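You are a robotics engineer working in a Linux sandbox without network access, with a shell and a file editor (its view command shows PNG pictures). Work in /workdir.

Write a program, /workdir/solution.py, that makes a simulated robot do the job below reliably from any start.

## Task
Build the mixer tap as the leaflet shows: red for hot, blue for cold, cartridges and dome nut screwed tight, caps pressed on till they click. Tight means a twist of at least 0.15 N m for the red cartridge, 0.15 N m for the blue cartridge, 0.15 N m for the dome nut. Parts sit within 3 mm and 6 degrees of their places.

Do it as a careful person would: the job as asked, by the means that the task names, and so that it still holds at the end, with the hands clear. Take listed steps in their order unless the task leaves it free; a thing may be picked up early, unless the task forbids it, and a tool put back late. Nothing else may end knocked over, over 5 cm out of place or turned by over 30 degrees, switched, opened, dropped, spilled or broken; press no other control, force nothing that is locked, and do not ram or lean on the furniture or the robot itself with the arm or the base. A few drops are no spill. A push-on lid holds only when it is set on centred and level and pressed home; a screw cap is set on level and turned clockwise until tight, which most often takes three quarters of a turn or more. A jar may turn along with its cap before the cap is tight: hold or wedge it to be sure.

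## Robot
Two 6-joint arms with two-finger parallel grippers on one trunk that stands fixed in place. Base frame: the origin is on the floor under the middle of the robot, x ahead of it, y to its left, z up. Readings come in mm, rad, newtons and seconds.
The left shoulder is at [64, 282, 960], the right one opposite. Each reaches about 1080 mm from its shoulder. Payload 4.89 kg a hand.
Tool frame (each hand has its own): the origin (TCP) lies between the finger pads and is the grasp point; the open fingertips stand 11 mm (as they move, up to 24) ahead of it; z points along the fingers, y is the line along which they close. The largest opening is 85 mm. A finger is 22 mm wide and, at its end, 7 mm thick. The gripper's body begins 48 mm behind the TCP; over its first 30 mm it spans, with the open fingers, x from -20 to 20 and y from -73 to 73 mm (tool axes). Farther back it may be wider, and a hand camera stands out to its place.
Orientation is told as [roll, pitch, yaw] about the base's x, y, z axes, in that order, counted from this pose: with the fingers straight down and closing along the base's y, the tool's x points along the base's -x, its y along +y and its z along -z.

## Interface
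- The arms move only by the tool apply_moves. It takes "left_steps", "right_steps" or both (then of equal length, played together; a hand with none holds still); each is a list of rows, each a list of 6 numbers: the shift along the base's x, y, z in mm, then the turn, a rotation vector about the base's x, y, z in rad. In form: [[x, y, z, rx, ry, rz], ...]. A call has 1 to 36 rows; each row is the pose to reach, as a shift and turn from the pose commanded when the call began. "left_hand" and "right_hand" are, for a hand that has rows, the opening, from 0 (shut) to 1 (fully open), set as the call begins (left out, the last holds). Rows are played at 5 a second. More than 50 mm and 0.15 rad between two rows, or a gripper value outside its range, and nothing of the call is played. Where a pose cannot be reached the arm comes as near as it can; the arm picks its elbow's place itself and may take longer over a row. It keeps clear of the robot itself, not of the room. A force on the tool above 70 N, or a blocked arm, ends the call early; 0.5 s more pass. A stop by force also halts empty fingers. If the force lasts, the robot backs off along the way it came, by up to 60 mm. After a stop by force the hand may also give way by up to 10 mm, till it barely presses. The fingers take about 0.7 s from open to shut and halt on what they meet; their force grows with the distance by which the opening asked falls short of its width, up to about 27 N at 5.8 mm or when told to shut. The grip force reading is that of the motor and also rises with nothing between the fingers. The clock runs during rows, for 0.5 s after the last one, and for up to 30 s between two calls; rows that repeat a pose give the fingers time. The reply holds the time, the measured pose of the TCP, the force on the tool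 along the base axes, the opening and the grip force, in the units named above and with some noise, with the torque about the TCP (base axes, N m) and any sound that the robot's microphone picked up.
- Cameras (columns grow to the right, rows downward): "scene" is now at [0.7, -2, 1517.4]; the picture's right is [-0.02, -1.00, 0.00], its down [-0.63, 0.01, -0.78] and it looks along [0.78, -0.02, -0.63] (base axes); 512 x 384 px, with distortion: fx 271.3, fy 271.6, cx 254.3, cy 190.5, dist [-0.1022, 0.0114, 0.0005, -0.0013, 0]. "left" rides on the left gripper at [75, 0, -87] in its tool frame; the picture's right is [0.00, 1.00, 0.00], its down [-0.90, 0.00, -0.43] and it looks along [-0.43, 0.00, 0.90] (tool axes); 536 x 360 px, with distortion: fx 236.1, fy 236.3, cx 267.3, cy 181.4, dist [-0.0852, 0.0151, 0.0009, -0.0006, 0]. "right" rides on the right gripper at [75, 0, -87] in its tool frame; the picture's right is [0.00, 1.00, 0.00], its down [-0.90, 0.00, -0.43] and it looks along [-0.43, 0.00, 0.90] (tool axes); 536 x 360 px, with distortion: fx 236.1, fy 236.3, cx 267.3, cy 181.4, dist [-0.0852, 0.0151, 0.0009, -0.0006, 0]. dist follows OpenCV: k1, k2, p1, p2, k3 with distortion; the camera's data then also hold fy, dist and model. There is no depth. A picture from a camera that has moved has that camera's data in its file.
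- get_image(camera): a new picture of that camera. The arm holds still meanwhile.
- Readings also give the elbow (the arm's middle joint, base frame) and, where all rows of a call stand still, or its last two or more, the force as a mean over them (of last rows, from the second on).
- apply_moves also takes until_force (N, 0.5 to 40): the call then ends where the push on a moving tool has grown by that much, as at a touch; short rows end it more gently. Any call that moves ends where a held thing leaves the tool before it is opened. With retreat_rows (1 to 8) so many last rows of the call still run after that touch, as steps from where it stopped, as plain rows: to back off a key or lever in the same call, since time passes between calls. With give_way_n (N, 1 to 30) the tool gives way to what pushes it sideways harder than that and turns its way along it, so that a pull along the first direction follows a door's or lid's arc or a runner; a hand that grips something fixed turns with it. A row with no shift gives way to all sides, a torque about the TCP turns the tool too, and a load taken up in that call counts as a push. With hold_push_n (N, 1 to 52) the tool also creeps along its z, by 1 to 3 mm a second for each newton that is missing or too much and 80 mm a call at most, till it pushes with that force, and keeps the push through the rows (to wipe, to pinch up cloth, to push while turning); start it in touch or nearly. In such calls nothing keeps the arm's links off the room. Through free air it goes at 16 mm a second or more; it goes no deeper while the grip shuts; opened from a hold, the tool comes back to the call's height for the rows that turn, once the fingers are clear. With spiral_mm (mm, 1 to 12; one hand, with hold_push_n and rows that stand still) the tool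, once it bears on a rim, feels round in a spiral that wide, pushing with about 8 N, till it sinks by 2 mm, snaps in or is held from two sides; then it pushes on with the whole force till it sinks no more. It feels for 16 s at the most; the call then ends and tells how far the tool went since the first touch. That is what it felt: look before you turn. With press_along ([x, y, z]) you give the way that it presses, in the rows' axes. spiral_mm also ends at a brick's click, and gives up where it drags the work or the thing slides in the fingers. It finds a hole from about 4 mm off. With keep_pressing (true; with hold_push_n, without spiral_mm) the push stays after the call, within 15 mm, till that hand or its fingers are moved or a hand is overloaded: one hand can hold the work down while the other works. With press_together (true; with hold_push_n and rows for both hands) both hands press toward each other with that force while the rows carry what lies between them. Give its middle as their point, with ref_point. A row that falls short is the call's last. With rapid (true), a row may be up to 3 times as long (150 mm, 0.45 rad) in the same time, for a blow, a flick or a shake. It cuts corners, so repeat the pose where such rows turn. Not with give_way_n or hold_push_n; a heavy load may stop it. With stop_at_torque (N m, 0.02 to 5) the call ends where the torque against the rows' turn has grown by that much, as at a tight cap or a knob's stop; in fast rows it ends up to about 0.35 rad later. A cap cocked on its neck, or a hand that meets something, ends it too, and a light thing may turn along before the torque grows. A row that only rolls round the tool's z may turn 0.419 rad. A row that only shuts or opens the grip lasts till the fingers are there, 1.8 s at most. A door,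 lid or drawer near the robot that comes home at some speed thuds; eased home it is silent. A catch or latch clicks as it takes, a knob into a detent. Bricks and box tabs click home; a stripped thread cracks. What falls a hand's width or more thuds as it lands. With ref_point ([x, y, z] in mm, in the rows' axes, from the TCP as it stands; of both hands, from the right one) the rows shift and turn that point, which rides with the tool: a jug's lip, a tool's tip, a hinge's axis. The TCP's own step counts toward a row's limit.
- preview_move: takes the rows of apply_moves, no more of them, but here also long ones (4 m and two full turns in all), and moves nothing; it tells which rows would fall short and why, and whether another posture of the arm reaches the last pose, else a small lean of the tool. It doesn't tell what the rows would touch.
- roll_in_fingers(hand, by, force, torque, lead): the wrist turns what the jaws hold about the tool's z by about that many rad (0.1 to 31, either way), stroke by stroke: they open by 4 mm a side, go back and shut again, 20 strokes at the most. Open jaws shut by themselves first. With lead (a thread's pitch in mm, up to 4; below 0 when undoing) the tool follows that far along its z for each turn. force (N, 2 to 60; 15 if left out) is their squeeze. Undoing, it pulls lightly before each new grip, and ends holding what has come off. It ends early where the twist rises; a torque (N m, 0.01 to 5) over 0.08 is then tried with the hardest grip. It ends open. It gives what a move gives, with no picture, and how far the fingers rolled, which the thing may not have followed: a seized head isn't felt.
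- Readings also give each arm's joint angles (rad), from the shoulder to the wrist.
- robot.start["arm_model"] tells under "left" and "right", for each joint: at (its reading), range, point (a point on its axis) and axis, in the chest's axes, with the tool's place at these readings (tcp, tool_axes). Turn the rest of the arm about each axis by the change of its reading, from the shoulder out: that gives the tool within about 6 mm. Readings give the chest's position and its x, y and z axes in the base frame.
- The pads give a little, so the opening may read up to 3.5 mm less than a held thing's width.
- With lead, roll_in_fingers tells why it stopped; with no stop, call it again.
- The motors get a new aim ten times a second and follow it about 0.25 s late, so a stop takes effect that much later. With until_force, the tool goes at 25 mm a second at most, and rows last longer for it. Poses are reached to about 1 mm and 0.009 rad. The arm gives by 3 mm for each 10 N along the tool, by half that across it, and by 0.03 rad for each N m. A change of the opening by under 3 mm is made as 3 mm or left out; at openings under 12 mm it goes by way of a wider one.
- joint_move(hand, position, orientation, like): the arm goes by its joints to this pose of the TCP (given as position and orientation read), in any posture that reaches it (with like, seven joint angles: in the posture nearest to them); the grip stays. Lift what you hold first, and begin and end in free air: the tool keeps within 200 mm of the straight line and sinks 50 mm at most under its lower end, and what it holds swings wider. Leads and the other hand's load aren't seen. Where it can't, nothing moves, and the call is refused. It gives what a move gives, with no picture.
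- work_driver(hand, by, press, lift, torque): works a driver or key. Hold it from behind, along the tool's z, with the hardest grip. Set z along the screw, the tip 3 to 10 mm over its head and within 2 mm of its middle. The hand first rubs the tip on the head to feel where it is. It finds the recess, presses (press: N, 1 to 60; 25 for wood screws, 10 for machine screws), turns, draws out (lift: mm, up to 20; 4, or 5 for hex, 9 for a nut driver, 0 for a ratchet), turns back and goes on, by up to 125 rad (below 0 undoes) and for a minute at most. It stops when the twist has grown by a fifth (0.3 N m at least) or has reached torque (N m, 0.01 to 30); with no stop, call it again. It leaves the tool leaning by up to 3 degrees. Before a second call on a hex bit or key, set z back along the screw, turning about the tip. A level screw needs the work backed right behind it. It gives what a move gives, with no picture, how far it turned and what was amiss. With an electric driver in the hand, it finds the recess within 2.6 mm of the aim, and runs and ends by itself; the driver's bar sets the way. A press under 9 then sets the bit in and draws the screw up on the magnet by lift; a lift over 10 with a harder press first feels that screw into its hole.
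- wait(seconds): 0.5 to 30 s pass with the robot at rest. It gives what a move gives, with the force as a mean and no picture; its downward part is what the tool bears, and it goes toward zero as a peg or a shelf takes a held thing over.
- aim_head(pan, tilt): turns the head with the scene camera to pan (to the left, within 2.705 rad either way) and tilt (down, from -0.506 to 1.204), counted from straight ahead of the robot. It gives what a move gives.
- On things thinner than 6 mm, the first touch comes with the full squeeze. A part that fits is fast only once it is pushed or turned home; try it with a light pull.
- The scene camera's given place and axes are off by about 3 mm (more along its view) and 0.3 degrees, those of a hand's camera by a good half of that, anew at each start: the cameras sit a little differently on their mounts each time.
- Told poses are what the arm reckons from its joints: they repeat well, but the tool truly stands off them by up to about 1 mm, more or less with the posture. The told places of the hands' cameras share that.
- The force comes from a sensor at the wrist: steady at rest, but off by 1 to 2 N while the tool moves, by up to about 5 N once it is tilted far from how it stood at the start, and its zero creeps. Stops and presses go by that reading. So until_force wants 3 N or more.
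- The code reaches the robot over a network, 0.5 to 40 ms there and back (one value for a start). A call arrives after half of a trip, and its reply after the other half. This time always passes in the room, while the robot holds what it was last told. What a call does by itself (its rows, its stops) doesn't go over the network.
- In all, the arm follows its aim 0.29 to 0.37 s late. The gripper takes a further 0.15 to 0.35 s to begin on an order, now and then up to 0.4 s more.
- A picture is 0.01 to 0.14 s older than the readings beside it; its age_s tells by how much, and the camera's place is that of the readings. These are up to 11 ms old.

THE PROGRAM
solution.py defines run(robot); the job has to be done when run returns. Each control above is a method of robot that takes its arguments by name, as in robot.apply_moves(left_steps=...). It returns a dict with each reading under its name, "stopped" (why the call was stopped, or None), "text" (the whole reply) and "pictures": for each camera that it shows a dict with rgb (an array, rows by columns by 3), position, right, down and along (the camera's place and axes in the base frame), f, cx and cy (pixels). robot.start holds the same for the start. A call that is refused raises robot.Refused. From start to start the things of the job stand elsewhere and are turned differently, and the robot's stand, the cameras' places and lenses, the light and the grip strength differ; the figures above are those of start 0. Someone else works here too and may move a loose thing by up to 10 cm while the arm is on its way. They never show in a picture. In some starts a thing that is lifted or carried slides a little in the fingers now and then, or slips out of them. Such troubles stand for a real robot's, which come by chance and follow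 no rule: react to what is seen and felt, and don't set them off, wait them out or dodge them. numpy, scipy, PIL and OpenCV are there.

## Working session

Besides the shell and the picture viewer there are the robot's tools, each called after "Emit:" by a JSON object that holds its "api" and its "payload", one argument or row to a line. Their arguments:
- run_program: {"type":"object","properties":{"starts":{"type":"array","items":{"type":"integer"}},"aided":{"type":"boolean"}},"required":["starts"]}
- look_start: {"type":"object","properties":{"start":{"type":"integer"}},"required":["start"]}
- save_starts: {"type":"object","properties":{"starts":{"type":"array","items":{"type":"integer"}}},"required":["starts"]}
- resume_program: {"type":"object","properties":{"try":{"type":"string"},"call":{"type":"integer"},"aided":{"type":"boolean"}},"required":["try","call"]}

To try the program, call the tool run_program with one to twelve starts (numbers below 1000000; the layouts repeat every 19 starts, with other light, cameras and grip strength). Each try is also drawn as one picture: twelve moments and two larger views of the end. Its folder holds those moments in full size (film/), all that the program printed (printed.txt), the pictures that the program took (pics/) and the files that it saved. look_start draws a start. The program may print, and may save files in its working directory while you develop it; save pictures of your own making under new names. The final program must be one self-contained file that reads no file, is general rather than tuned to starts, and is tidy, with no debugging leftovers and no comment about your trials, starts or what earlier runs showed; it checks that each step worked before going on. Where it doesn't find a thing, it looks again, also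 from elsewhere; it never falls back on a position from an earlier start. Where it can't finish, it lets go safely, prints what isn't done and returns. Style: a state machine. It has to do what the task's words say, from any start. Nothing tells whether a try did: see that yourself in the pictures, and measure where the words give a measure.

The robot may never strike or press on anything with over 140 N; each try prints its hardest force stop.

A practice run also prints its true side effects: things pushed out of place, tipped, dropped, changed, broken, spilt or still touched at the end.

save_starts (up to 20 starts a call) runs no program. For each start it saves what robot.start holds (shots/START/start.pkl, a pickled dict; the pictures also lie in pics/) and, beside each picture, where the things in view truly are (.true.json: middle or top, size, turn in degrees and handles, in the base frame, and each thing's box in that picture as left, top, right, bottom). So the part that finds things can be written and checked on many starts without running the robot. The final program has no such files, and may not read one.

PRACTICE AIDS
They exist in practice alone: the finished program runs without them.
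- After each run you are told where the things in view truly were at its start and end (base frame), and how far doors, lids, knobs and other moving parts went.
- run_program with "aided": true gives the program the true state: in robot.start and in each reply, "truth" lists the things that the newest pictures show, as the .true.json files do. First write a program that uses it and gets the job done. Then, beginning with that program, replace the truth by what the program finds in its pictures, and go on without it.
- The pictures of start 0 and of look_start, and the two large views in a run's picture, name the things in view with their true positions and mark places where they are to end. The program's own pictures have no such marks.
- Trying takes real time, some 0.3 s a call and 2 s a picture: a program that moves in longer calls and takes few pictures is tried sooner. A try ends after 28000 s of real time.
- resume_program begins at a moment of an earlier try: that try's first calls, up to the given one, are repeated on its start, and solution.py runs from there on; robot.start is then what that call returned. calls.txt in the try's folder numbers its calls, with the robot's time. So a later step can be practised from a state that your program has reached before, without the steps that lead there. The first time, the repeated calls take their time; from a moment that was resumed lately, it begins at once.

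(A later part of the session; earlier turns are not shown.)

```bash
cd /workdir; cat src/e_parts.py src/e_tumbled.py
```

```text
# ---------------------------------------------------------------- finding parts


ROUND, FAR, NEAR = (0.0, math.pi), (0.0, 1.4), (math.pi, 1.4)
ZOOM = 3
SIGHT = 230.0

# An edge that a part shows: a level circle or polygon, or only its arc on the far or the near side.
Rim = namedtuple("Rim", "radius height arc sides", defaults=(ROUND, 0))
# How a part looks: its edges, circles on it with a test of their colour, and the least edge score of a match.
Looks = namedtuple("Looks", "rims paints least")


def lift(rgb, ground):
    return np.log((rgb.sum(-1) + 20) / (ground.sum(-1) + 20))


def is_red(rgb, ground):
    return redness(rgb) > 0.16


def is_blue(rgb, ground):
    return blueness(rgb) > 0.08


def is_grey(rgb, ground):
    return (np.ptp(rgb, axis=-1) < 0.11 * (rgb.sum(-1) + 20)) & (greenness(rgb) < 0.055)


def is_mirror(rgb, ground):
    return is_grey(rgb, ground) & (lift(rgb, ground) > 0.0) & (np.ptp(lift(rgb, ground), axis=-1)[:, None] > 0.3)


def is_shaded(rgb, ground):
    return lift(rgb, ground) < 0.1


def is_black(rgb, ground):
    return is_grey(rgb, ground) & (lift(rgb, ground) < -0.2)


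def is_white(rgb, ground):
    return is_grey(rgb, ground) & (lift(rgb, ground) > 0.3)


def is_cream(rgb, ground):
    return (np.abs(blueness(rgb) + 0.062) < 0.032) & (np.abs(redness(rgb) - 0.015) < 0.025) & (lift(rgb, ground) > 0.15)


CARTRIDGE_RIMS = (Rim(4.0, 64.5), Rim(10.6, 27.0, NEAR), Rim(13.2, 19.0, FAR, 6), Rim(13.0, 10.5, NEAR, 6))
HANDLE_RIMS = (Rim(4.7, 22.2), Rim(20.3, 20.7, FAR, 8), Rim(22.4, 10.7, NEAR, 8))
CAP_RIMS = (Rim(9.7, 10.8), Rim(9.3, 0.0, NEAR))

# Where two kinds match at one place, the earlier one is taken.
LOOKS = {
    RED_CARTRIDGE: Looks(CARTRIDGE_RIMS, {Rim(8, 28): is_red}, 0.23),
    BLUE_CARTRIDGE: Looks(CARTRIDGE_RIMS, {Rim(8, 28): is_blue}, 0.23),
    HANDLE: Looks(HANDLE_RIMS, {Rim(12, 21): is_cream}, 0.42),
    RING: Looks((Rim(17.9, 4.7, FAR), Rim(17.6, -0.3, NEAR), Rim(10.6, 5.0)), {Rim(14, 5): is_white}, 0.42),
    COVER: Looks((Rim(5.2, 28.0), Rim(19.8, 26.5)), {Rim(12, 27): is_grey}, 0.42),
    SPOUT: Looks((Rim(17.6, 36.0), Rim(11.8, 36.0)), {Rim(14.5, 36): is_grey}, 0.24),
    RED_CAP: Looks(CAP_RIMS, {Rim(5, 12): is_red}, 0.32),
    BLUE_CAP: Looks(CAP_RIMS, {Rim(5, 12): is_blue}, 0.32),
    SEAL: Looks((Rim(4.3, 8.3), Rim(9.3, 7.3, FAR), Rim(9.5, 1.7, NEAR)), {Rim(7, 8): is_black}, 0.36),
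    NUT: Looks((Rim(12.8, 17.7, FAR), Rim(14.3, 14.8)), {Rim(7, 20): is_mirror, Rim(16, 6, NEAR): is_shaded}, 0.24),
}


def face_height(kind):
    return next(iter(LOOKS[kind].paints)).height


def rim_points(rim, feet, yaws, eye, count):
    """Points along a rim for each of some feet and yaws."""
    middle, half = rim.arc
    away = np.arctan2(feet[:, 1] - eye[1], feet[:, 0] - eye[0])[:, None]
    angles = away + middle + np.linspace(-half, half, int(count * half / math.pi), endpoint=rim.arc != ROUND)
    radii = rim.radius / (np.cos(wrap(angles - np.reshape(yaws, (-1, 1)), 2 * math.pi / rim.sides)) if rim.sides else 1)
    return feet[:, None] + np.stack([radii * np.cos(angles), radii * np.sin(angles), 0 * angles + rim.height], -1)


def tube_lines(foot, yaws, eye):
    """The two outlines of the spout's arm for each of some yaws."""
    offsets = np.linspace(35, 110, 16)[:, None]
    ways = np.array([heading(yaw) for yaw in yaws])[:, None] + TUBE_SLOPE * UP
    axis = foot + UP + offsets * ways
    across = np.cross(axis - eye, ways)
    across *= TUBE_RADIUS / np.linalg.norm(across, axis=-1, keepdims=True)
    return [axis + across, axis - across]


class Finder:
    """Matches the parts' edges and paints against a hand camera's picture, leaving out the hand and some columns."""

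    def __init__(self, view, opening, columns=()):
        self.view = view
        self.bright = 1.9 * np.percentile(view.rgb.sum(-1), 35)
        tone = np.log(cv2.resize(view.rgb, None, fx=ZOOM, fy=ZOOM, interpolation=cv2.INTER_CUBIC).clip(0) + 15)
        tone = cv2.GaussianBlur(tone, (0, 0), 0.75 * ZOOM)
        dx, dy = (cv2.Sobel(tone, -1, *order, scale=ZOOM / 8) for order in ((1, 0), (0, 1)))
        free = np.ones(tone.shape[:2], np.float32)
        hidden = [lens_pixels(view.picture, (piece - CAMERA_AT) @ CAMERA_AXES) for piece in hand_pieces(opening)]
        hidden += [view.project(np.array([(x, y, z) + radius * heading(a) for a in np.arange(0, 6.2, 0.4)
                                          for z in (TRAY_FLOOR, top)])) for x, y, radius, top in columns]
        for corners in hidden:
            cv2.fillConvexPoly(free, cv2.convexHull(np.int32(corners * ZOOM + 1)), 0)
        free[[0, -1]], free[:, [0, -1]] = 0, 0
        self.slopes = np.dstack([(dx * dx).mean(-1), (dx * dy).mean(-1), (dy * dy).mean(-1), free]) * free[..., None]

    def at(self, pixels):
        column, row = np.moveaxis((pixels * ZOOM + ZOOM / 2).astype(int), -1, 0)
        return self.slopes[row.clip(0, self.slopes.shape[0] - 1), column.clip(0, self.slopes.shape[1] - 1)]

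    def shows(self, points):
        return self.at(self.view.project(points))[..., 3] > 0

    def agreement(self, pixels, tangents, faint=0.1):
        """How well the picture's edges follow the tangents at rows of pixels: near 0 for chance, and 1 at best."""
        xx, xy, yy, free = np.moveaxis(self.at(pixels), -1, 0)
        tx, ty = np.moveaxis(tangents, -1, 0)
        along = np.abs(xx * tx * tx + 2 * xy * tx * ty + yy * ty * ty) / (tx * tx + ty * ty + 1e-9)
        along, across = np.sqrt(along), np.sqrt(np.abs(xx + yy - along))
        return ((across - along) / (across + along + faint)).mean(-1) / np.maximum(free.mean(-1), 0.6)

    def edge_score(self, lines):
        scores = [self.agreement(pixels, np.gradient(pixels, axis=-2)) for pixels in map(self.view.project, lines)]
        return 0.7 * np.mean(scores, axis=0) + 0.3 * np.min(scores, axis=0)

    def score(self, kind, feet, yaws=None, count=48):
        """The edge score of a part at each of some feet; without yaws its polygons count as circles."""
        rims = [rim._replace(radius=rim.radius * 1.04, sides=0) if rim.sides and yaws is None else rim
                for rim in LOOKS[kind].rims]
        return self.edge_score([rim_points(rim, feet, yaws, self.view.eye, count) for rim in rims])

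    def colours(self, rim, feet):
        pixels = self.view.project(rim_points(rim, feet, 0.0, self.view.eye, round(12 * math.pi / rim.arc[1])))
        column, row = np.moveaxis((pixels + 0.5).astype(int), -1, 0)
        height, width, _ = self.view.rgb.shape
        return self.view.rgb[row.clip(0, height - 1), column.clip(0, width - 1)].astype(float)

    def ground(self, kind, feet):
        return self.colours(Rim(kind.width / 2 + 9, 0), feet)

    def painted(self, kind, feet, share):
        """Whether a part at each of some feet would have its colours, and no white appliance under it."""
        ground = np.median(self.ground(kind, feet), axis=1, keepdims=True)
        shares = [test(self.colours(rim, feet), ground).mean(-1) for rim, test in LOOKS[kind].paints.items()]
        return (np.min(shares, axis=0) > share) & ~(is_grey(ground, None) & (ground.sum(-1) > self.bright))[:, 0]

    def best_yaw(self, kind, foot):
        """The yaw that fits a part at foot best, and its score."""
        if kind is SPOUT:
            yaws = np.radians(np.arange(0, 360, 0.5))
            scores = self.edge_score(tube_lines(foot, yaws, self.view.eye))
        else:
            yaws = np.radians(np.arange(0, 360 / kind.faces))
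            scores = self.score(kind, np.tile(foot, (len(yaws), 1)), yaws, 96)
        return yaws[np.argmax(scores)], scores.max()

    def refine(self, kind, foot, reach):
        """The best match for a part within reach of foot."""
        yaw = None
        for half, step in ((reach, 1.0), (1.2, 0.2)):
            feet = level_grid(foot, half, step).reshape(-1, 3)
            scores = self.score(kind, feet, yaw)
            foot = feet[np.argmax(scores)]
            yaw = self.best_yaw(kind, foot)[0] if kind.faces else 0.0
        return Part(kind, foot, yaw, scores.max())

    def matches(self, kind, centre, half, least, share=0.6):
        """The matches for a kind of part around centre, best first."""
        grid = level_grid(centre, half, 2.0)
        feet, scores = grid.reshape(-1, 3), np.zeros(grid.shape[:2])
        tried = np.flatnonzero(self.shows(feet + face_height(kind) * UP))
        tried = tried[self.painted(kind, feet[tried], share)]
        scores.flat[tried] = self.score(kind, feet[tried], count=24)
        found = [self.refine(kind, grid[index], 2.0) for index in peaks(scores, 7, 0.5 * least, 12)]
        found = [part for part in found if part.score > least and self.painted(kind, part.foot[None], share)[0]]
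        return sorted(found, key=lambda part: -part.score)

    def grounded(self, part, body):
        """The match, moved along the line of sight to the height of what it stands on."""
        kind, feet = part.kind, part.foot[None]
        if body.plate.inset(part.foot) > 0:
            height = PLATE_TOP
        elif np.mean(greenness(self.ground(kind, feet)) > 0.03) > 0.3:
            on_stand = kind is RING and np.median(greenness(self.colours(Rim(4, 5), feet))) < 0.03
            height = kind.rest if on_stand else TRAY_FLOOR
        else:
            height = 0.0
        if height == part.foot[2]:
            return part
        sight = part.foot + face_height(kind) * UP - self.view.eye
        return self.refine(kind, part.foot + sight * (height - part.foot[2]) / sight[2], 2.0)

    def parts(self, body):
        """All loose parts in sight."""
        found = []
        for kind, looks in LOOKS.items():
            for part in self.matches(kind, at_height(self.view.eye, kind.rest), SIGHT, looks.least):
                part = self.grounded(part, body)
                taken = body.columns() + [column for other in found for column in other.columns()]
                painted_on = kind in CAPS and min(apart(part.foot, dot) for dot in body.dots()) < 8
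                armless = kind is SPOUT and self.best_yaw(kind, part.foot)[1] < looks.least
                occupied = any(apart(part.foot, column) < column[2] + kind.width / 4 for column in taken)
                part.score -= 0.0 if self.would_show(part) else 0.1
                if part.score > looks.least and not (painted_on or armless or occupied):
                    found.append(part)
        return found

    def would_show(self, part):
        """Whether a part's place lies in plain sight."""
        outline = [part.foot + 0.8 * part.kind.width * heading(a) + height * UP
                   for a in np.arange(0, 6.2, 0.5) for height in (0, face_height(part.kind))]
        return apart(part.foot, self.view.eye) < 0.7 * SIGHT and self.shows(np.array(outline)).all()

    def find_again(self, part, reach):
        """The match for a known part near its place, or None."""
        kind, least = part.kind, 0.7 * LOOKS[part.kind].least
        for seen in self.matches(kind, part.foot, reach, least, 0.3):
            if kind is SPOUT and self.best_yaw(kind, seen.foot)[1] < LOOKS[kind].least:
                seen.yaw = part.yaw
            return seen
        return None

    def sees_seal(self, foot):
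        """Whether a valve's bore shows rubber rather than brass."""
        return np.median(blueness(self.colours(Rim(7, 8, FAR), foot[None]))) > -0.17

# ---------------------------------------------------------------- finding a part that has fallen


def is_bright(rgb, ground):
    return is_grey(rgb, ground) & (lift(rgb, ground) > 0.1)


class Shape(namedtuple("Shape", "contour paint painted waist least")):
    """A part as a turned shape.

    Its contour of (radius, height) runs from the hole in its foot to that in its top. Painted and waist are the
    heights between which it has its paint and can be gripped; least is the least score of a match.
    """

    @property
    def middle(self):
        return np.mean(self.painted)

    def radius(self, height):
        radii, heights = np.array(self.contour)[1:-1].T
        return np.interp(height, heights, radii)

    def underside(self, axes):
        """How far it reaches down from its middle, for each of some ways that its axis points."""
        radii, heights = np.array(self.contour).T
        return (np.hypot(axes[:, :1], axes[:, 1:2]) * radii - axes[:, 2:] * (heights - self.middle)).max(1)

    def depth(self, axes):
        """How far its surface lies straight under its middle."""
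        return 1 / np.maximum(np.hypot(axes[:, 0], axes[:, 1]) / self.radius(self.middle), abs(axes[:, 2]) / self.middle)


CARTRIDGE_CONTOUR = ((0, 0), (10, 0), (10, 10.5), (14, 10.5), (14, 19), (10.6, 19), (10.6, 28), (4, 28), (4, 65), (0, 65))
CAP_CONTOUR = ((4.7, 0), (9.5, 0), (9.6, 11.2), (0, 13))
SHAPES = {
    SEAL: Shape(((4.3, 0), (9.4, 0.7), (9.4, 7.3), (4.3, 8)), is_black, (0, 8), (2, 6), 0.3),
    RED_CARTRIDGE: Shape(CARTRIDGE_CONTOUR, is_red, (19.5, 28), (11, 18), 0.28),
    BLUE_CARTRIDGE: Shape(CARTRIDGE_CONTOUR, is_blue, (19.5, 28), (11, 18), 0.28),
    COVER: Shape(((16.5, 0), (22, 0), (19.8, 26.5), (5.2, 28)), is_bright, (0, 28), (2, 16), 0.24),
    HANDLE: Shape(((6, 0), (18, 0), (23.3, 10.7), (21, 20.7), (4.7, 22.2)), is_cream, (0, 22), (9, 13), 0.3),
    RED_CAP: Shape(CAP_CONTOUR, is_red, (0, 13), (1, 10), 0.33),
    BLUE_CAP: Shape(CAP_CONTOUR, is_blue, (0, 13), (1, 10), 0.33),
    RING: Shape(((10.6, 0), (17.8, 0), (17.8, 5), (10.6, 5)), is_white, (0, 5), (1, 4), 0.45),
    NUT: Shape(((5, 0), (16.3, 0), (16.3, 11), (14.3, 14.8), (12.8, 17.7), (8, 22), (0, 22)), is_bright, (0, 22), (1, 10), 0.24),
}
SLANTS = np.radians(np.arange(0, 181, 3))

# A part in any attitude; its axis points from its foot to its top.
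Fallen = namedtuple("Fallen", "score middle axis")


def unit(vectors):
    return vectors / (np.linalg.norm(vectors, axis=-1, keepdims=True) + 1e-9)


def evenly(items, weights, count):
    """So many of some items, picked at even steps of their summed weights."""
    sums = np.cumsum(weights)
    return items[np.searchsorted(sums, (np.arange(count) + 0.5) / count * sums[-1])]


def aspect(shape, slant):
    """What a shape shows to an eye that is slanted from its axis towards x.

    Gives dashes along its edges and spots of its paint, both from its middle, and the edges' whole length.
    """
    eye, corners = np.array([math.sin(slant), 0.0, math.cos(slant)]), np.array(shape.contour, float)
    runs = [np.linspace(a, b, math.ceil(math.dist(a, b)), endpoint=False) for a, b in zip(corners, corners[1:])]
    contour = np.vstack([*runs, corners[-1]])
    net = contour[:, None, :1] * np.array([heading(a) for a in np.linspace(0, 2 * math.pi, 73)]) + contour[:, None, 1:] * UP
    knots, upward = net[:-1, :-1], net[1:, :-1]
    facing = np.cross(net[:-1, 1:] - upward, net[1:, 1:] - knots) @ eye
    front, creased = np.pad(facing > 0, ((1, 1), (0, 0))), (contour[:, None] == corners).all(-1).any(-1)
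    dashes = np.vstack([np.stack([net[:, :-1], net[:, 1:]], -2)[creased[:, None] & (front[1:] | front[:-1])],
                        np.stack([knots, upward], -2)[(facing > 0) != np.roll(facing > 0, 1, axis=1)]])

    def in_sight(points):
        x, y, z = np.moveaxis(points[..., None, :] + np.arange(2, 60, 2)[:, None] * eye, -1, 0)
        return (np.hypot(x, y) > np.interp(z, corners[1:-1, 1], corners[1:-1, 0], 0, 0) - 0.8).all(-1)

    lengths = np.linalg.norm(np.cross(dashes[:, 1] - dashes[:, 0], eye), axis=-1) * in_sight(dashes.mean(1))
    areas = facing.clip(0) * ((abs(knots[..., 2] - shape.middle) <= np.ptp(shape.painted) / 2) * in_sight(knots) + 1e-9)
    return (evenly(dashes, lengths, 72) - shape.middle * UP, evenly(knots.reshape(-1, 3), areas.ravel(), 20) - shape.middle * UP,
            lengths.sum())


class Hunter:
    """Finds one kind of part, in any attitude, in several pictures of one spot. It leaves out some known columns."""

    def __init__(self, kind, views, room, known):
        self.shape, self.room = SHAPES[kind], room
        self.radius = self.shape.radius(self.shape.middle)
        self.dashes, self.spots, self.lengths = map(np.array, zip(*(aspect(self.shape, slant) for slant in SLANTS)))
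        self.finders = [Finder(view, 0, [(x, y, radius + 1.5, top) for x, y, radius, top in known]) for view in views]
        self.paints = [self.paint_map(finder) for finder in self.finders]
        self.random = np.random.default_rng(0)

    def blurred(self, picture, view, radii):
        return cv2.GaussianBlur(picture, (0, 0), radii * self.radius * view.picture["f"] / view.eye[2])

    def paint_map(self, finder):
        """Where a picture has the part's colour, unless all around has it too."""
        rgb = finder.view.rgb
        ground = np.float32(cv2.medianBlur(np.uint8(rgb.clip(0, 255)), 75))
        paint = self.shape.paint(rgb, ground) * finder.slopes[1::ZOOM, 1::ZOOM, 3]
        return paint - self.blurred(paint, finder.view, 2.0)

    def score(self, middles, axes):
        """How well the part matches in each of some poses. One that sinks into something scores low."""
        scores = []
        for finder, paint in zip(self.finders, self.paints):
            sight = unit(finder.view.eye - middles)
            side = unit(np.cross(axes, sight))
            frames = np.stack([np.cross(side, axes), side, axes], 1)
            slants = np.round(np.arccos((sight * axes).sum(1).clip(-1, 1)) / SLANTS[1]).astype(int)
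            ends = finder.view.project(middles[:, None] + self.dashes[slants].reshape(len(axes), -1, 3) @ frames)
            agreement = finder.agreement((ends[:, ::2] + ends[:, 1::2]) / 2, ends[:, ::2] - ends[:, 1::2], 0.25)
            painted = sampled(paint, finder.view.project(middles[:, None] + self.spots[slants] @ frames), 0.0)
            scores.append(0.08 + (agreement - 0.08) * self.lengths[slants] / self.lengths.mean() + 0.25 * painted.mean(1))
        sunk = self.room.skyline(middles) + self.shape.depth(axes) - 2 - middles[:, 2]
        return np.mean(scores, axis=0) + 0.005 * axes[:, 2] - 0.1 * sunk.clip(0) - ~self.room.holds(middles, 0.6 * self.radius)

    def anneal(self, middles, axes, spread):
        """The best pose that is bred from some, by ever smaller random steps."""
        scores = self.score(middles, axes)
        while spread > 0.15:
            best = np.argsort(-scores)[:math.ceil(8 * spread)]
            parents = self.random.choice(best, 400)
            steps = self.random.normal(size=(2, 400, 3)) * self.random.uniform(0, spread, (2, 400, 1))
            bred = middles[parents] + steps[0], unit(axes[parents] + steps[1] / 10)
            middles, axes = np.vstack([middles[best], bred[0]]), np.vstack([axes[best], bred[1]])
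            scores, spread = np.r_[scores[best], self.score(*bred)], 0.8 * spread
        return Fallen(scores.max(), middles[scores.argmax()], axes[scores.argmax()])

    def fit(self, site):
        """The best match near a point. Many of the first guesses stand on end or rest on the ground."""
        index = np.arange(4000)
        axes = unit(self.random.normal(size=(len(index), 3)) * np.where(index[:, None] % 3, 1, UP))
        middles = site + self.random.normal(size=(len(index), 3)) * 0.3 * self.radius
        middles[:, 2] = np.where(index % 2, self.room.ground(middles) + self.shape.underside(axes),
                                 np.maximum(middles[:, 2], self.room.skyline(middles) + self.shape.depth(axes)))
        match = self.anneal(middles, axes, 4.0)
        flipped = self.anneal(match.middle + 2 * self.random.normal(size=(400, 3)), np.tile(-match.axis, (400, 1)), 2.0)
        return max(match, flipped, key=lambda fallen: fallen.score)

    def sites(self, centre):
        """The points around centre at which the part could rest and all pictures show much of its paint."""
        grid, heights, shares = level_grid(at_height(centre, 0), 170, 3.0), np.arange(4, 130, 4)[:, None, None], []
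        for finder, paint in zip(self.finders, self.paints):
            blurred = self.blurred(paint, finder.view, 0.6)
            shares.append([sampled(blurred, finder.view.project(grid + height * UP), 0.0) for height in heights])
        skyline = self.room.skyline(grid)
        resting = ((heights > skyline + min(self.radius, self.shape.middle) - 3) & self.room.holds(grid, 0.7 * self.radius)
                   & (heights < ndimage.maximum_filter(skyline, int(self.radius / 2)) + 1.4 * self.radius + 8))
        sites = []
        for layer, row, column in peaks((np.mean(shares, axis=0) + np.min(shares, axis=0)) * resting, 3, 0.1, 300):
            site = at_height(grid[row, column], heights.flat[layer])
            if all(math.dist(site, other) > self.radius for other in sites):
                sites.append(site)
        return sites[:10]

    def matches(self, centre):
        """The matches around centre that are worth a closer look, best first."""
        found = [fallen for fallen in map(self.fit, self.sites(centre)) if fallen.score > 0.85 * self.shape.least]
        return sorted(found, key=lambda fallen: -fallen.score)

# ---------------------------------------------------------------- standing a part up again


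STEEPEST_TILT = math.radians(-60)
PAD_SPOTS = [(across, depth) for across in range(-12, 13, 3) for depth in range(0, 13, 2)]

# A way to take a fallen part by its waist, which then lies at hold in the tool's axes, and the pose that sets it down.
Righting = namedtuple("Righting", "arm pose hold opening placing")


def fallen_grips(kind, fallen):
    """The ways to take a fallen part across its axis, each with the tilt that stands it up best, cheapest first."""
    shape, grips = SHAPES[kind], []
    waist = (np.linspace(*shape.waist, 9) - np.mean(shape.waist))[:, None] * fallen.axis
    totter = 0.6 * math.atan2(shape.contour[1][0], shape.middle)
    for yaw in ANY_YAW:
        skew = abs(fallen.axis @ heading(yaw + math.pi / 2))
        lean = wrap(math.atan2(fallen.axis @ heading(yaw), fallen.axis[2]), math.pi if kind in (SEAL, RING) else 2 * math.pi)
        for tilt in TILTS if skew < 0.2 else ():
            ends = [(abs(wrap(lean + tilt - end, math.pi if kind in (SEAL, RING) else 2 * math.pi)), end)
                    for end in np.arange(STEEPEST_TILT, TILTS.max(), 0.05)]
            left, end = min(ends, key=lambda pair: 10 * (pair[0] / totter) ** 2 + 3 * pair[1] ** 2)
            line = waist @ Pose(None, yaw, tilt).axes
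            standing = unit(line[-1:] @ Pose(None, 0.0, end).axes.T)
            floor = (np.mean(shape.waist) - shape.middle) * standing[0, 2] + shape.underside(standing)[0]
            for across, depth in PAD_SPOTS:
                inside = np.minimum(FINGER_HALF_WIDTH - abs(across + line[:, 0]), depth - line[:, 2])
                hold = np.array([across, 0.0, tip_length(kind.width) - depth])
                fall = max(0.0, 0.5 - floor + (hold - tip_edge(kind.width, end)) @ Pose(None, 0.0, end).axes[2])
                if np.median(inside) >= 2 and fall < 6:
                    cost = (min(10 * (left / totter) ** 2, 20 + 20 * left) + 3 * end ** 2 + 5 * tilt ** 2 + 20 * skew
                            + fall - 1.5 * inside.clip(-2, 5).mean())
                    grips.append((cost, yaw, tilt, hold, end, floor + fall))
    return sorted(grips, key=lambda grip: grip[0])


def setting_pose(arm, kind, hold, tilt, height, room):
    """The pose that sets a held part down on the clearest spot near a tray's front; None where there is none.

    A hand that leans far points away from the robot, so that its wrist hangs out over the worktop's edge.
    """
    spots = [tray.at + along * heading(tray.yaw) + across * heading(tray.yaw + math.pi / 2)
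             for tray in room.trays for along in range(-90, 91, 15) for across in range(65, -16, -16)]
    gaps = [min(room.gap(spot[None]), TRAY_DEPTH / 2 + spot[0] - room.back + LEAFLET_FOOT, 30 + kind.width / 2) for spot in spots]
    yaws = ANY_YAW[np.cos(ANY_YAW) < -0.8] if tilt < TILTS.min() else ANY_YAW[::3]
    for gap, spot in sorted(zip(gaps, spots), key=lambda pair: -pair[0]):
        if gap > kind.width / 2 + 10:
            cost, pose = best_pose(arm, kind.opening, spot + height * UP, hold, yaws, tilt, room, 170.0)
            if cost < math.inf:
                return pose
    return None


def plan_righting(arms, kind, fallen, room):
    """How to take a fallen part and to set it down upright, or as nearly so as one turn of the wrist allows."""
    shape, best, bound = SHAPES[kind], None, math.inf
    waist = fallen.middle + (np.mean(shape.waist) - shape.middle) * fallen.axis
    hands = [(kind.width + slack, hand_points(kind.width + slack), cost) for slack, cost in ((16, 0), (9, 5))]
    options = []
    for cost, yaw, tilt, hold, end, height in fallen_grips(kind, fallen):
        if cost > bound:
            break
        pose = holding(waist, hold, yaw, tilt)
        for arm in arms:
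            for opening, points, extra in hands:
                total = cost + extra + pose_cost(arm, pose, points, room, 100.0)
                if total < math.inf:
                    options.append((total, arm, pose, hold, opening, end, height))
                    bound = min(bound, total + 10)
    for _, arm, pose, hold, opening, end, height in sorted(options, key=lambda option: option[0])[:200:5]:
        placing = setting_pose(arm, kind, hold, end, height, room)
        if placing is not None:
            return Righting(arm, pose, hold, opening, placing)
    return None
```

```bash
cd /workdir; sed -n 1,290p src/f_job.py
```

```text
# ---------------------------------------------------------------- the job


MOST_SETBACKS = 8
MOST_STROKES = 60
HEIGHT_TOLERANCE = 2.5
HEADING_TOLERANCE = math.radians(2.5)
SNUG_TWIST, TIGHT_TWIST = 0.13, 0.26
CAP_PUSH = 20.0
SWINGS = (0.0, 0.4, -0.4, 0.8, -0.8, 1.3, -1.3)


class State(Enum):
    LOCATE = auto()
    CALIBRATE = auto()
    SURVEY = auto()
    CHOOSE = auto()
    SEARCH = auto()
    SIGHT = auto()
    APPROACH = auto()
    GRIP = auto()
    CARRY = auto()
    LOWER = auto()
    SEAT = auto()
    CLICK = auto()
    START_THREAD = auto()
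    SCREW = auto()
    RELEASE = auto()
    CHECK = auto()
    RETAKE = auto()
    ALIGN = auto()
    ADVANCE = auto()
    DROPPED = auto()
    RECOVER = auto()
    GIVE_UP = auto()
    END = auto()


class Job:
    """The state machine. Each state is the method of its name, which gives the next state."""

    def __init__(self, robot):
        self.robot = robot
        self.arms = [Arm(robot, "left"), Arm(robot, "right")]
        self.body = None
        self.trays = []
        self.loose = []         # the parts that lie about
        self.stands = []        # columns for what the parts rested on at first
        self.done = 0           # steps of the leaflet
        self.begin_step()

    def begin_step(self):
        self.setbacks = 0
        self.blocks = []        # columns for what the fingers have met
        self.tried = []         # where the hand has gone for the part
        self.grasp = None
        self.hold = None        # where the held part's foot lies in the tool's axes
        self.turned = 0.0       # the held part's yaw from the tool's
        self.last_seen = None
        self.placed = False     # whether the part may be on the tap
        self.fastened = False   # whether it has clicked or come tight
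        self.level = 0.0        # its foot's height on the tap
        self.yaw = 0.0          # its yaw there

    def run(self):
        state = State.LOCATE
        while state is not State.END:
            try:
                state = getattr(self, state.name.lower())()
            except (Trouble, self.robot.Refused) as trouble:
                remedy = State.DROPPED if isinstance(trouble, Slipped) and self.hold is not None else State.RECOVER
                state = State.END if state is State.GIVE_UP else self.setback(trouble, remedy)

    def setback(self, reason, remedy):
        print(f"Step {self.done + 1}, {self.kind.name}: {reason}")
        self.setbacks += 1
        return remedy if self.setbacks <= MOST_SETBACKS else State.GIVE_UP

    # -- what is where

    @property
    def step(self):
        return LEAFLET[self.done]

    @property
    def kind(self):
        return self.step.kind

    @property
    def target(self):
        """Where the hand takes the present part's foot."""
        return self.body.point(self.step.place, self.step.seat + self.kind.short)

    @property
    def foot(self):
        """Where the held part's foot is."""
        return self.arm.position + self.arm.axes @ self.hold

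    def tap_columns(self, steps):
        parts = [Part(step.kind, self.body.point(step.place, step.seat), self.body.front) for step in LEAFLET[:steps]]
        return self.body.columns() + [column for part in parts for column in part.columns()]

    def room(self, without=None):
        loose = [column for part in self.loose if part is not without for column in part.columns()]
        columns = self.tap_columns(self.done + self.placed) + self.stands + self.blocks + loose
        return Room(columns, self.body.plate, self.trays)

    def around_target(self):
        return self.room().only(lambda column: apart(column, self.target) > 5)

    def beside_target(self):
        """What stands to either side of the present place, which leaves out the spout's arm."""
        return self.room().only(lambda column: abs((at_height(column, 0) - self.target) @ heading(self.body.yaw)) > 5)

    @property
    def clear(self):
        """The height above which nothing stands."""
        return max(column[3] for column in self.room().columns) + 12

    def aloft(self, pose):
        hanging = 0.0 if self.hold is None else -(pose.axes @ self.hold)[2]
        return pose.level_with(self.clear + max(hanging, 36.0))

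    def riding(self):
        """Points of the fingers and of what they hold, in the tool's axes."""
        points = [finger_points(self.arm.opening)]
        if self.hold is not None:
            axes = Pose(None, 0.0, self.grasp.pose.tilt).axes
            points += [self.hold + (offset * heading(self.turned) + radius * heading(a) + height * UP) @ axes
                       for offset, radius, top in self.kind.columns for a in np.arange(0, 6.2, 0.4)
                       for height in np.linspace(top - 20 if offset else 0, top, 4)]
        return np.vstack(points)

    def candidates(self):
        return [part for part in self.loose
                if part.kind is self.kind and sum(apart(part.foot, spot) < 10 for spot in self.tried) < 3]

    def placing_pose(self):
        yaws = placing_yaws(self.kind, self.body, self.turned)
        cost, pose = best_pose(self.arm, self.kind.opening, self.target, self.hold, yaws, self.grasp.pose.tilt,
                               self.around_target(), self.step.mouth + 8 - self.target[2])
        if cost == math.inf:
            raise Trouble("the hand can't bring it to its place")
        return pose

    # -- moves

    def use(self, arm):
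        for other in self.arms:
            if other is not arm:
                other.park()
        self.arm = arm

    def rise(self):
        above = self.aloft(self.arm.pose)
        if self.arm.position[2] < above.at[2] - 3:
            self.arm.travel(above, stride=20)

    def fly(self, goal, **options):
        """Rises clear of everything and goes to a pose up there."""
        self.rise()
        self.arm.travel(goal, **options)

    def swing(self, axis, hold, last, tilt, lead, **options):
        """Swings the hand about a part's axis to the yaw last. Gives whether it was stopped and how far it turned."""
        arm = self.arm
        first = arm.unwound(arm.pose)
        path = [holding(at_height(axis, max(axis[2] + lead * (yaw - first), self.step.seat)), hold, yaw, tilt)
                for yaw in np.linspace(first, last, int(abs(last - first) / 0.005) + 2)[1:]]
        stopped = arm.follow(path, **options)
        return stopped, first - arm.unwound(arm.pose)

    def let_go(self):
        self.last_seen, self.yaw = self.foot, self.arm.pose.yaw + self.turned
        self.placed, self.hold = apart(self.foot, self.target) < 50, None
        self.arm.set_fingers(self.kind.opening)

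    def free_hand(self):
        """Leaves what the hand holds on the tap, or else where it came from."""
        arm = self.arm
        if self.hold is not None:
            if apart(self.foot, self.target) > 8 or self.foot[2] > self.step.mouth:
                back = holding(self.grasp.part.foot, self.hold, self.grasp.pose.yaw, self.grasp.pose.tilt)
                self.fly(self.aloft(back))
                arm.feel(back.raised(-3), 3.0, 5)
            self.let_go()
        elif self.body is not None and arm.position[2] < self.clear + 30:
            arm.set_fingers(max(arm.opening, self.kind.opening))

    # -- measurements

    def measure_body(self, near):
        """Measures the body with the working hand, from as near to a pose as it can. Tells whether that worked."""
        swings, tried = SWINGS[:3] if self.kind is SPOUT else SWINGS, []
        for pose in dot_lookouts(self.arm, self.aloft(near), self.body, self.riding(), self.room(), swings):
            if all(apart(pose.at, other.at) + 100 * abs(pose.yaw - other.yaw) > 60 for other in tried):
                tried.append(pose)
                self.fly(pose)
                view = self.arm.look()
                pixels = dot_pixels(view, self.body)
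                body = None if pixels is None else fit_body(view, pixels, self.body)
                if body is not None:
                    self.body = body
                    return True
                if len(tried) == 5:
                    break
        return False

    def touch(self, pose, opening, force):
        """Comes down with the fingertips towards a pose. Gives how far above it they are stopped."""
        arm = self.arm
        self.fly(self.aloft(pose), opening=opening)
        if not arm.feel(pose.raised(10), 5.0, 5):
            arm.feel(pose.raised(-9 - 0.3 * force), 1.0, force)
        excess = arm.position[2] - pose.at[2]
        self.rise()
        return excess

    def look_down(self, point, swing=0.0):
        """Looks down on a spot with the hand on that side."""
        self.use(max(self.arms, key=lambda arm: arm.sign * point[1]))
        self.fly(overhead(self.arm, point, 200, swing), opening=0)
        return self.arm.look()

    def note_parts(self, view):
        """Brings the list of loose parts up to date with a new picture."""
        finder = Finder(view, self.arm.opening, self.tap_columns(self.done))
        seen = finder.parts(self.body)
        for old in self.loose:
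            twin = next((new for new in seen if apart(new.foot, old.foot) < 15), None)
            if twin is None and (not finder.would_show(old) or finder.find_again(old, 3)):
                seen.append(old)
            elif twin is not None and twin.kind is not old.kind and not finder.would_show(twin):
                seen[seen.index(twin)] = old
        self.loose = seen

    def spout_heading(self):
        hub = self.body.point(POST, next(step.seat for step in LEAFLET if step.kind is SPOUT))
        for swing in SWINGS[:5]:
            self.fly(overhead(self.arm, hub + 50 * heading(self.body.front), self.clear + 70, swing), opening=0)
            yaw, score = Finder(self.arm.look(), 0).best_yaw(SPOUT, hub)
            if score > LOOKS[SPOUT].least:
                return hub, yaw
        raise Trouble("the spout's arm can't be seen")

    # -- states

    def locate(self):
        """Finds the body and the trays with the head's camera."""
        for arm in self.arms:
            arm.park()
        for pan in (0.0, 0.35, -0.35):
            self.robot.aim_head(pan=pan, tilt=0.7)
            scene = View(self.robot.get_image(camera="scene")["pictures"]["scene"], USUAL_WORKTOP)
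            body, self.trays = find_body(scene), find_trays(scene) or self.trays
            if body is not None:
                self.body = body
                break
        if self.body is None:
            return self.setback("the mixer body can't be found", State.GIVE_UP)
        return State.CALIBRATE

    def calibrate(self):
        """Finds how a hand's camera sits, and how high the worktop is for that arm."""
        arm = next((arm for arm in self.arms if not arm.calibrated), None)
        if arm is None:
            return State.CHECK if self.placed else State.SURVEY
        self.use(arm)
        middle = at_height(self.body.dots().mean(0), 165)
        bearing = arm.posture(Pose(middle, 0.0, 0.0))[2]
        shots = []
        for yaw in bearing + np.array([-2.5, -1.25, 0.0, 1.25, 2.5]):
            near = Pose(middle + 40 * heading(yaw), yaw, 0.0)
            pose = next(dot_lookouts(arm, near, self.body, finger_points(0), self.room(), SWINGS[:3]), None)
            if pose is not None:
                self.fly(pose, opening=0)
                view = arm.look()
                pixels = dot_pixels(view, self.body)
                if pixels is not None:
                    shots.append((view.picture, pixels))
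        if len(shots) < 3:
            raise Trouble("the body's dots can't be seen")
        _, body, worktop, misfit = fit_mount(shots, self.body, arm.worktop, 30.0)
        if misfit > 0.6 + 0.1 * self.setbacks:
            raise Trouble("the pictures of the body don't agree")
        self.body = body
        arm.set_worktop(worktop)
        excess = self.touch(touching_pose(arm, body.point(POST, PLATE_TOP, 80), 0, ANY_YAW, self.room()), 0, 4)
```

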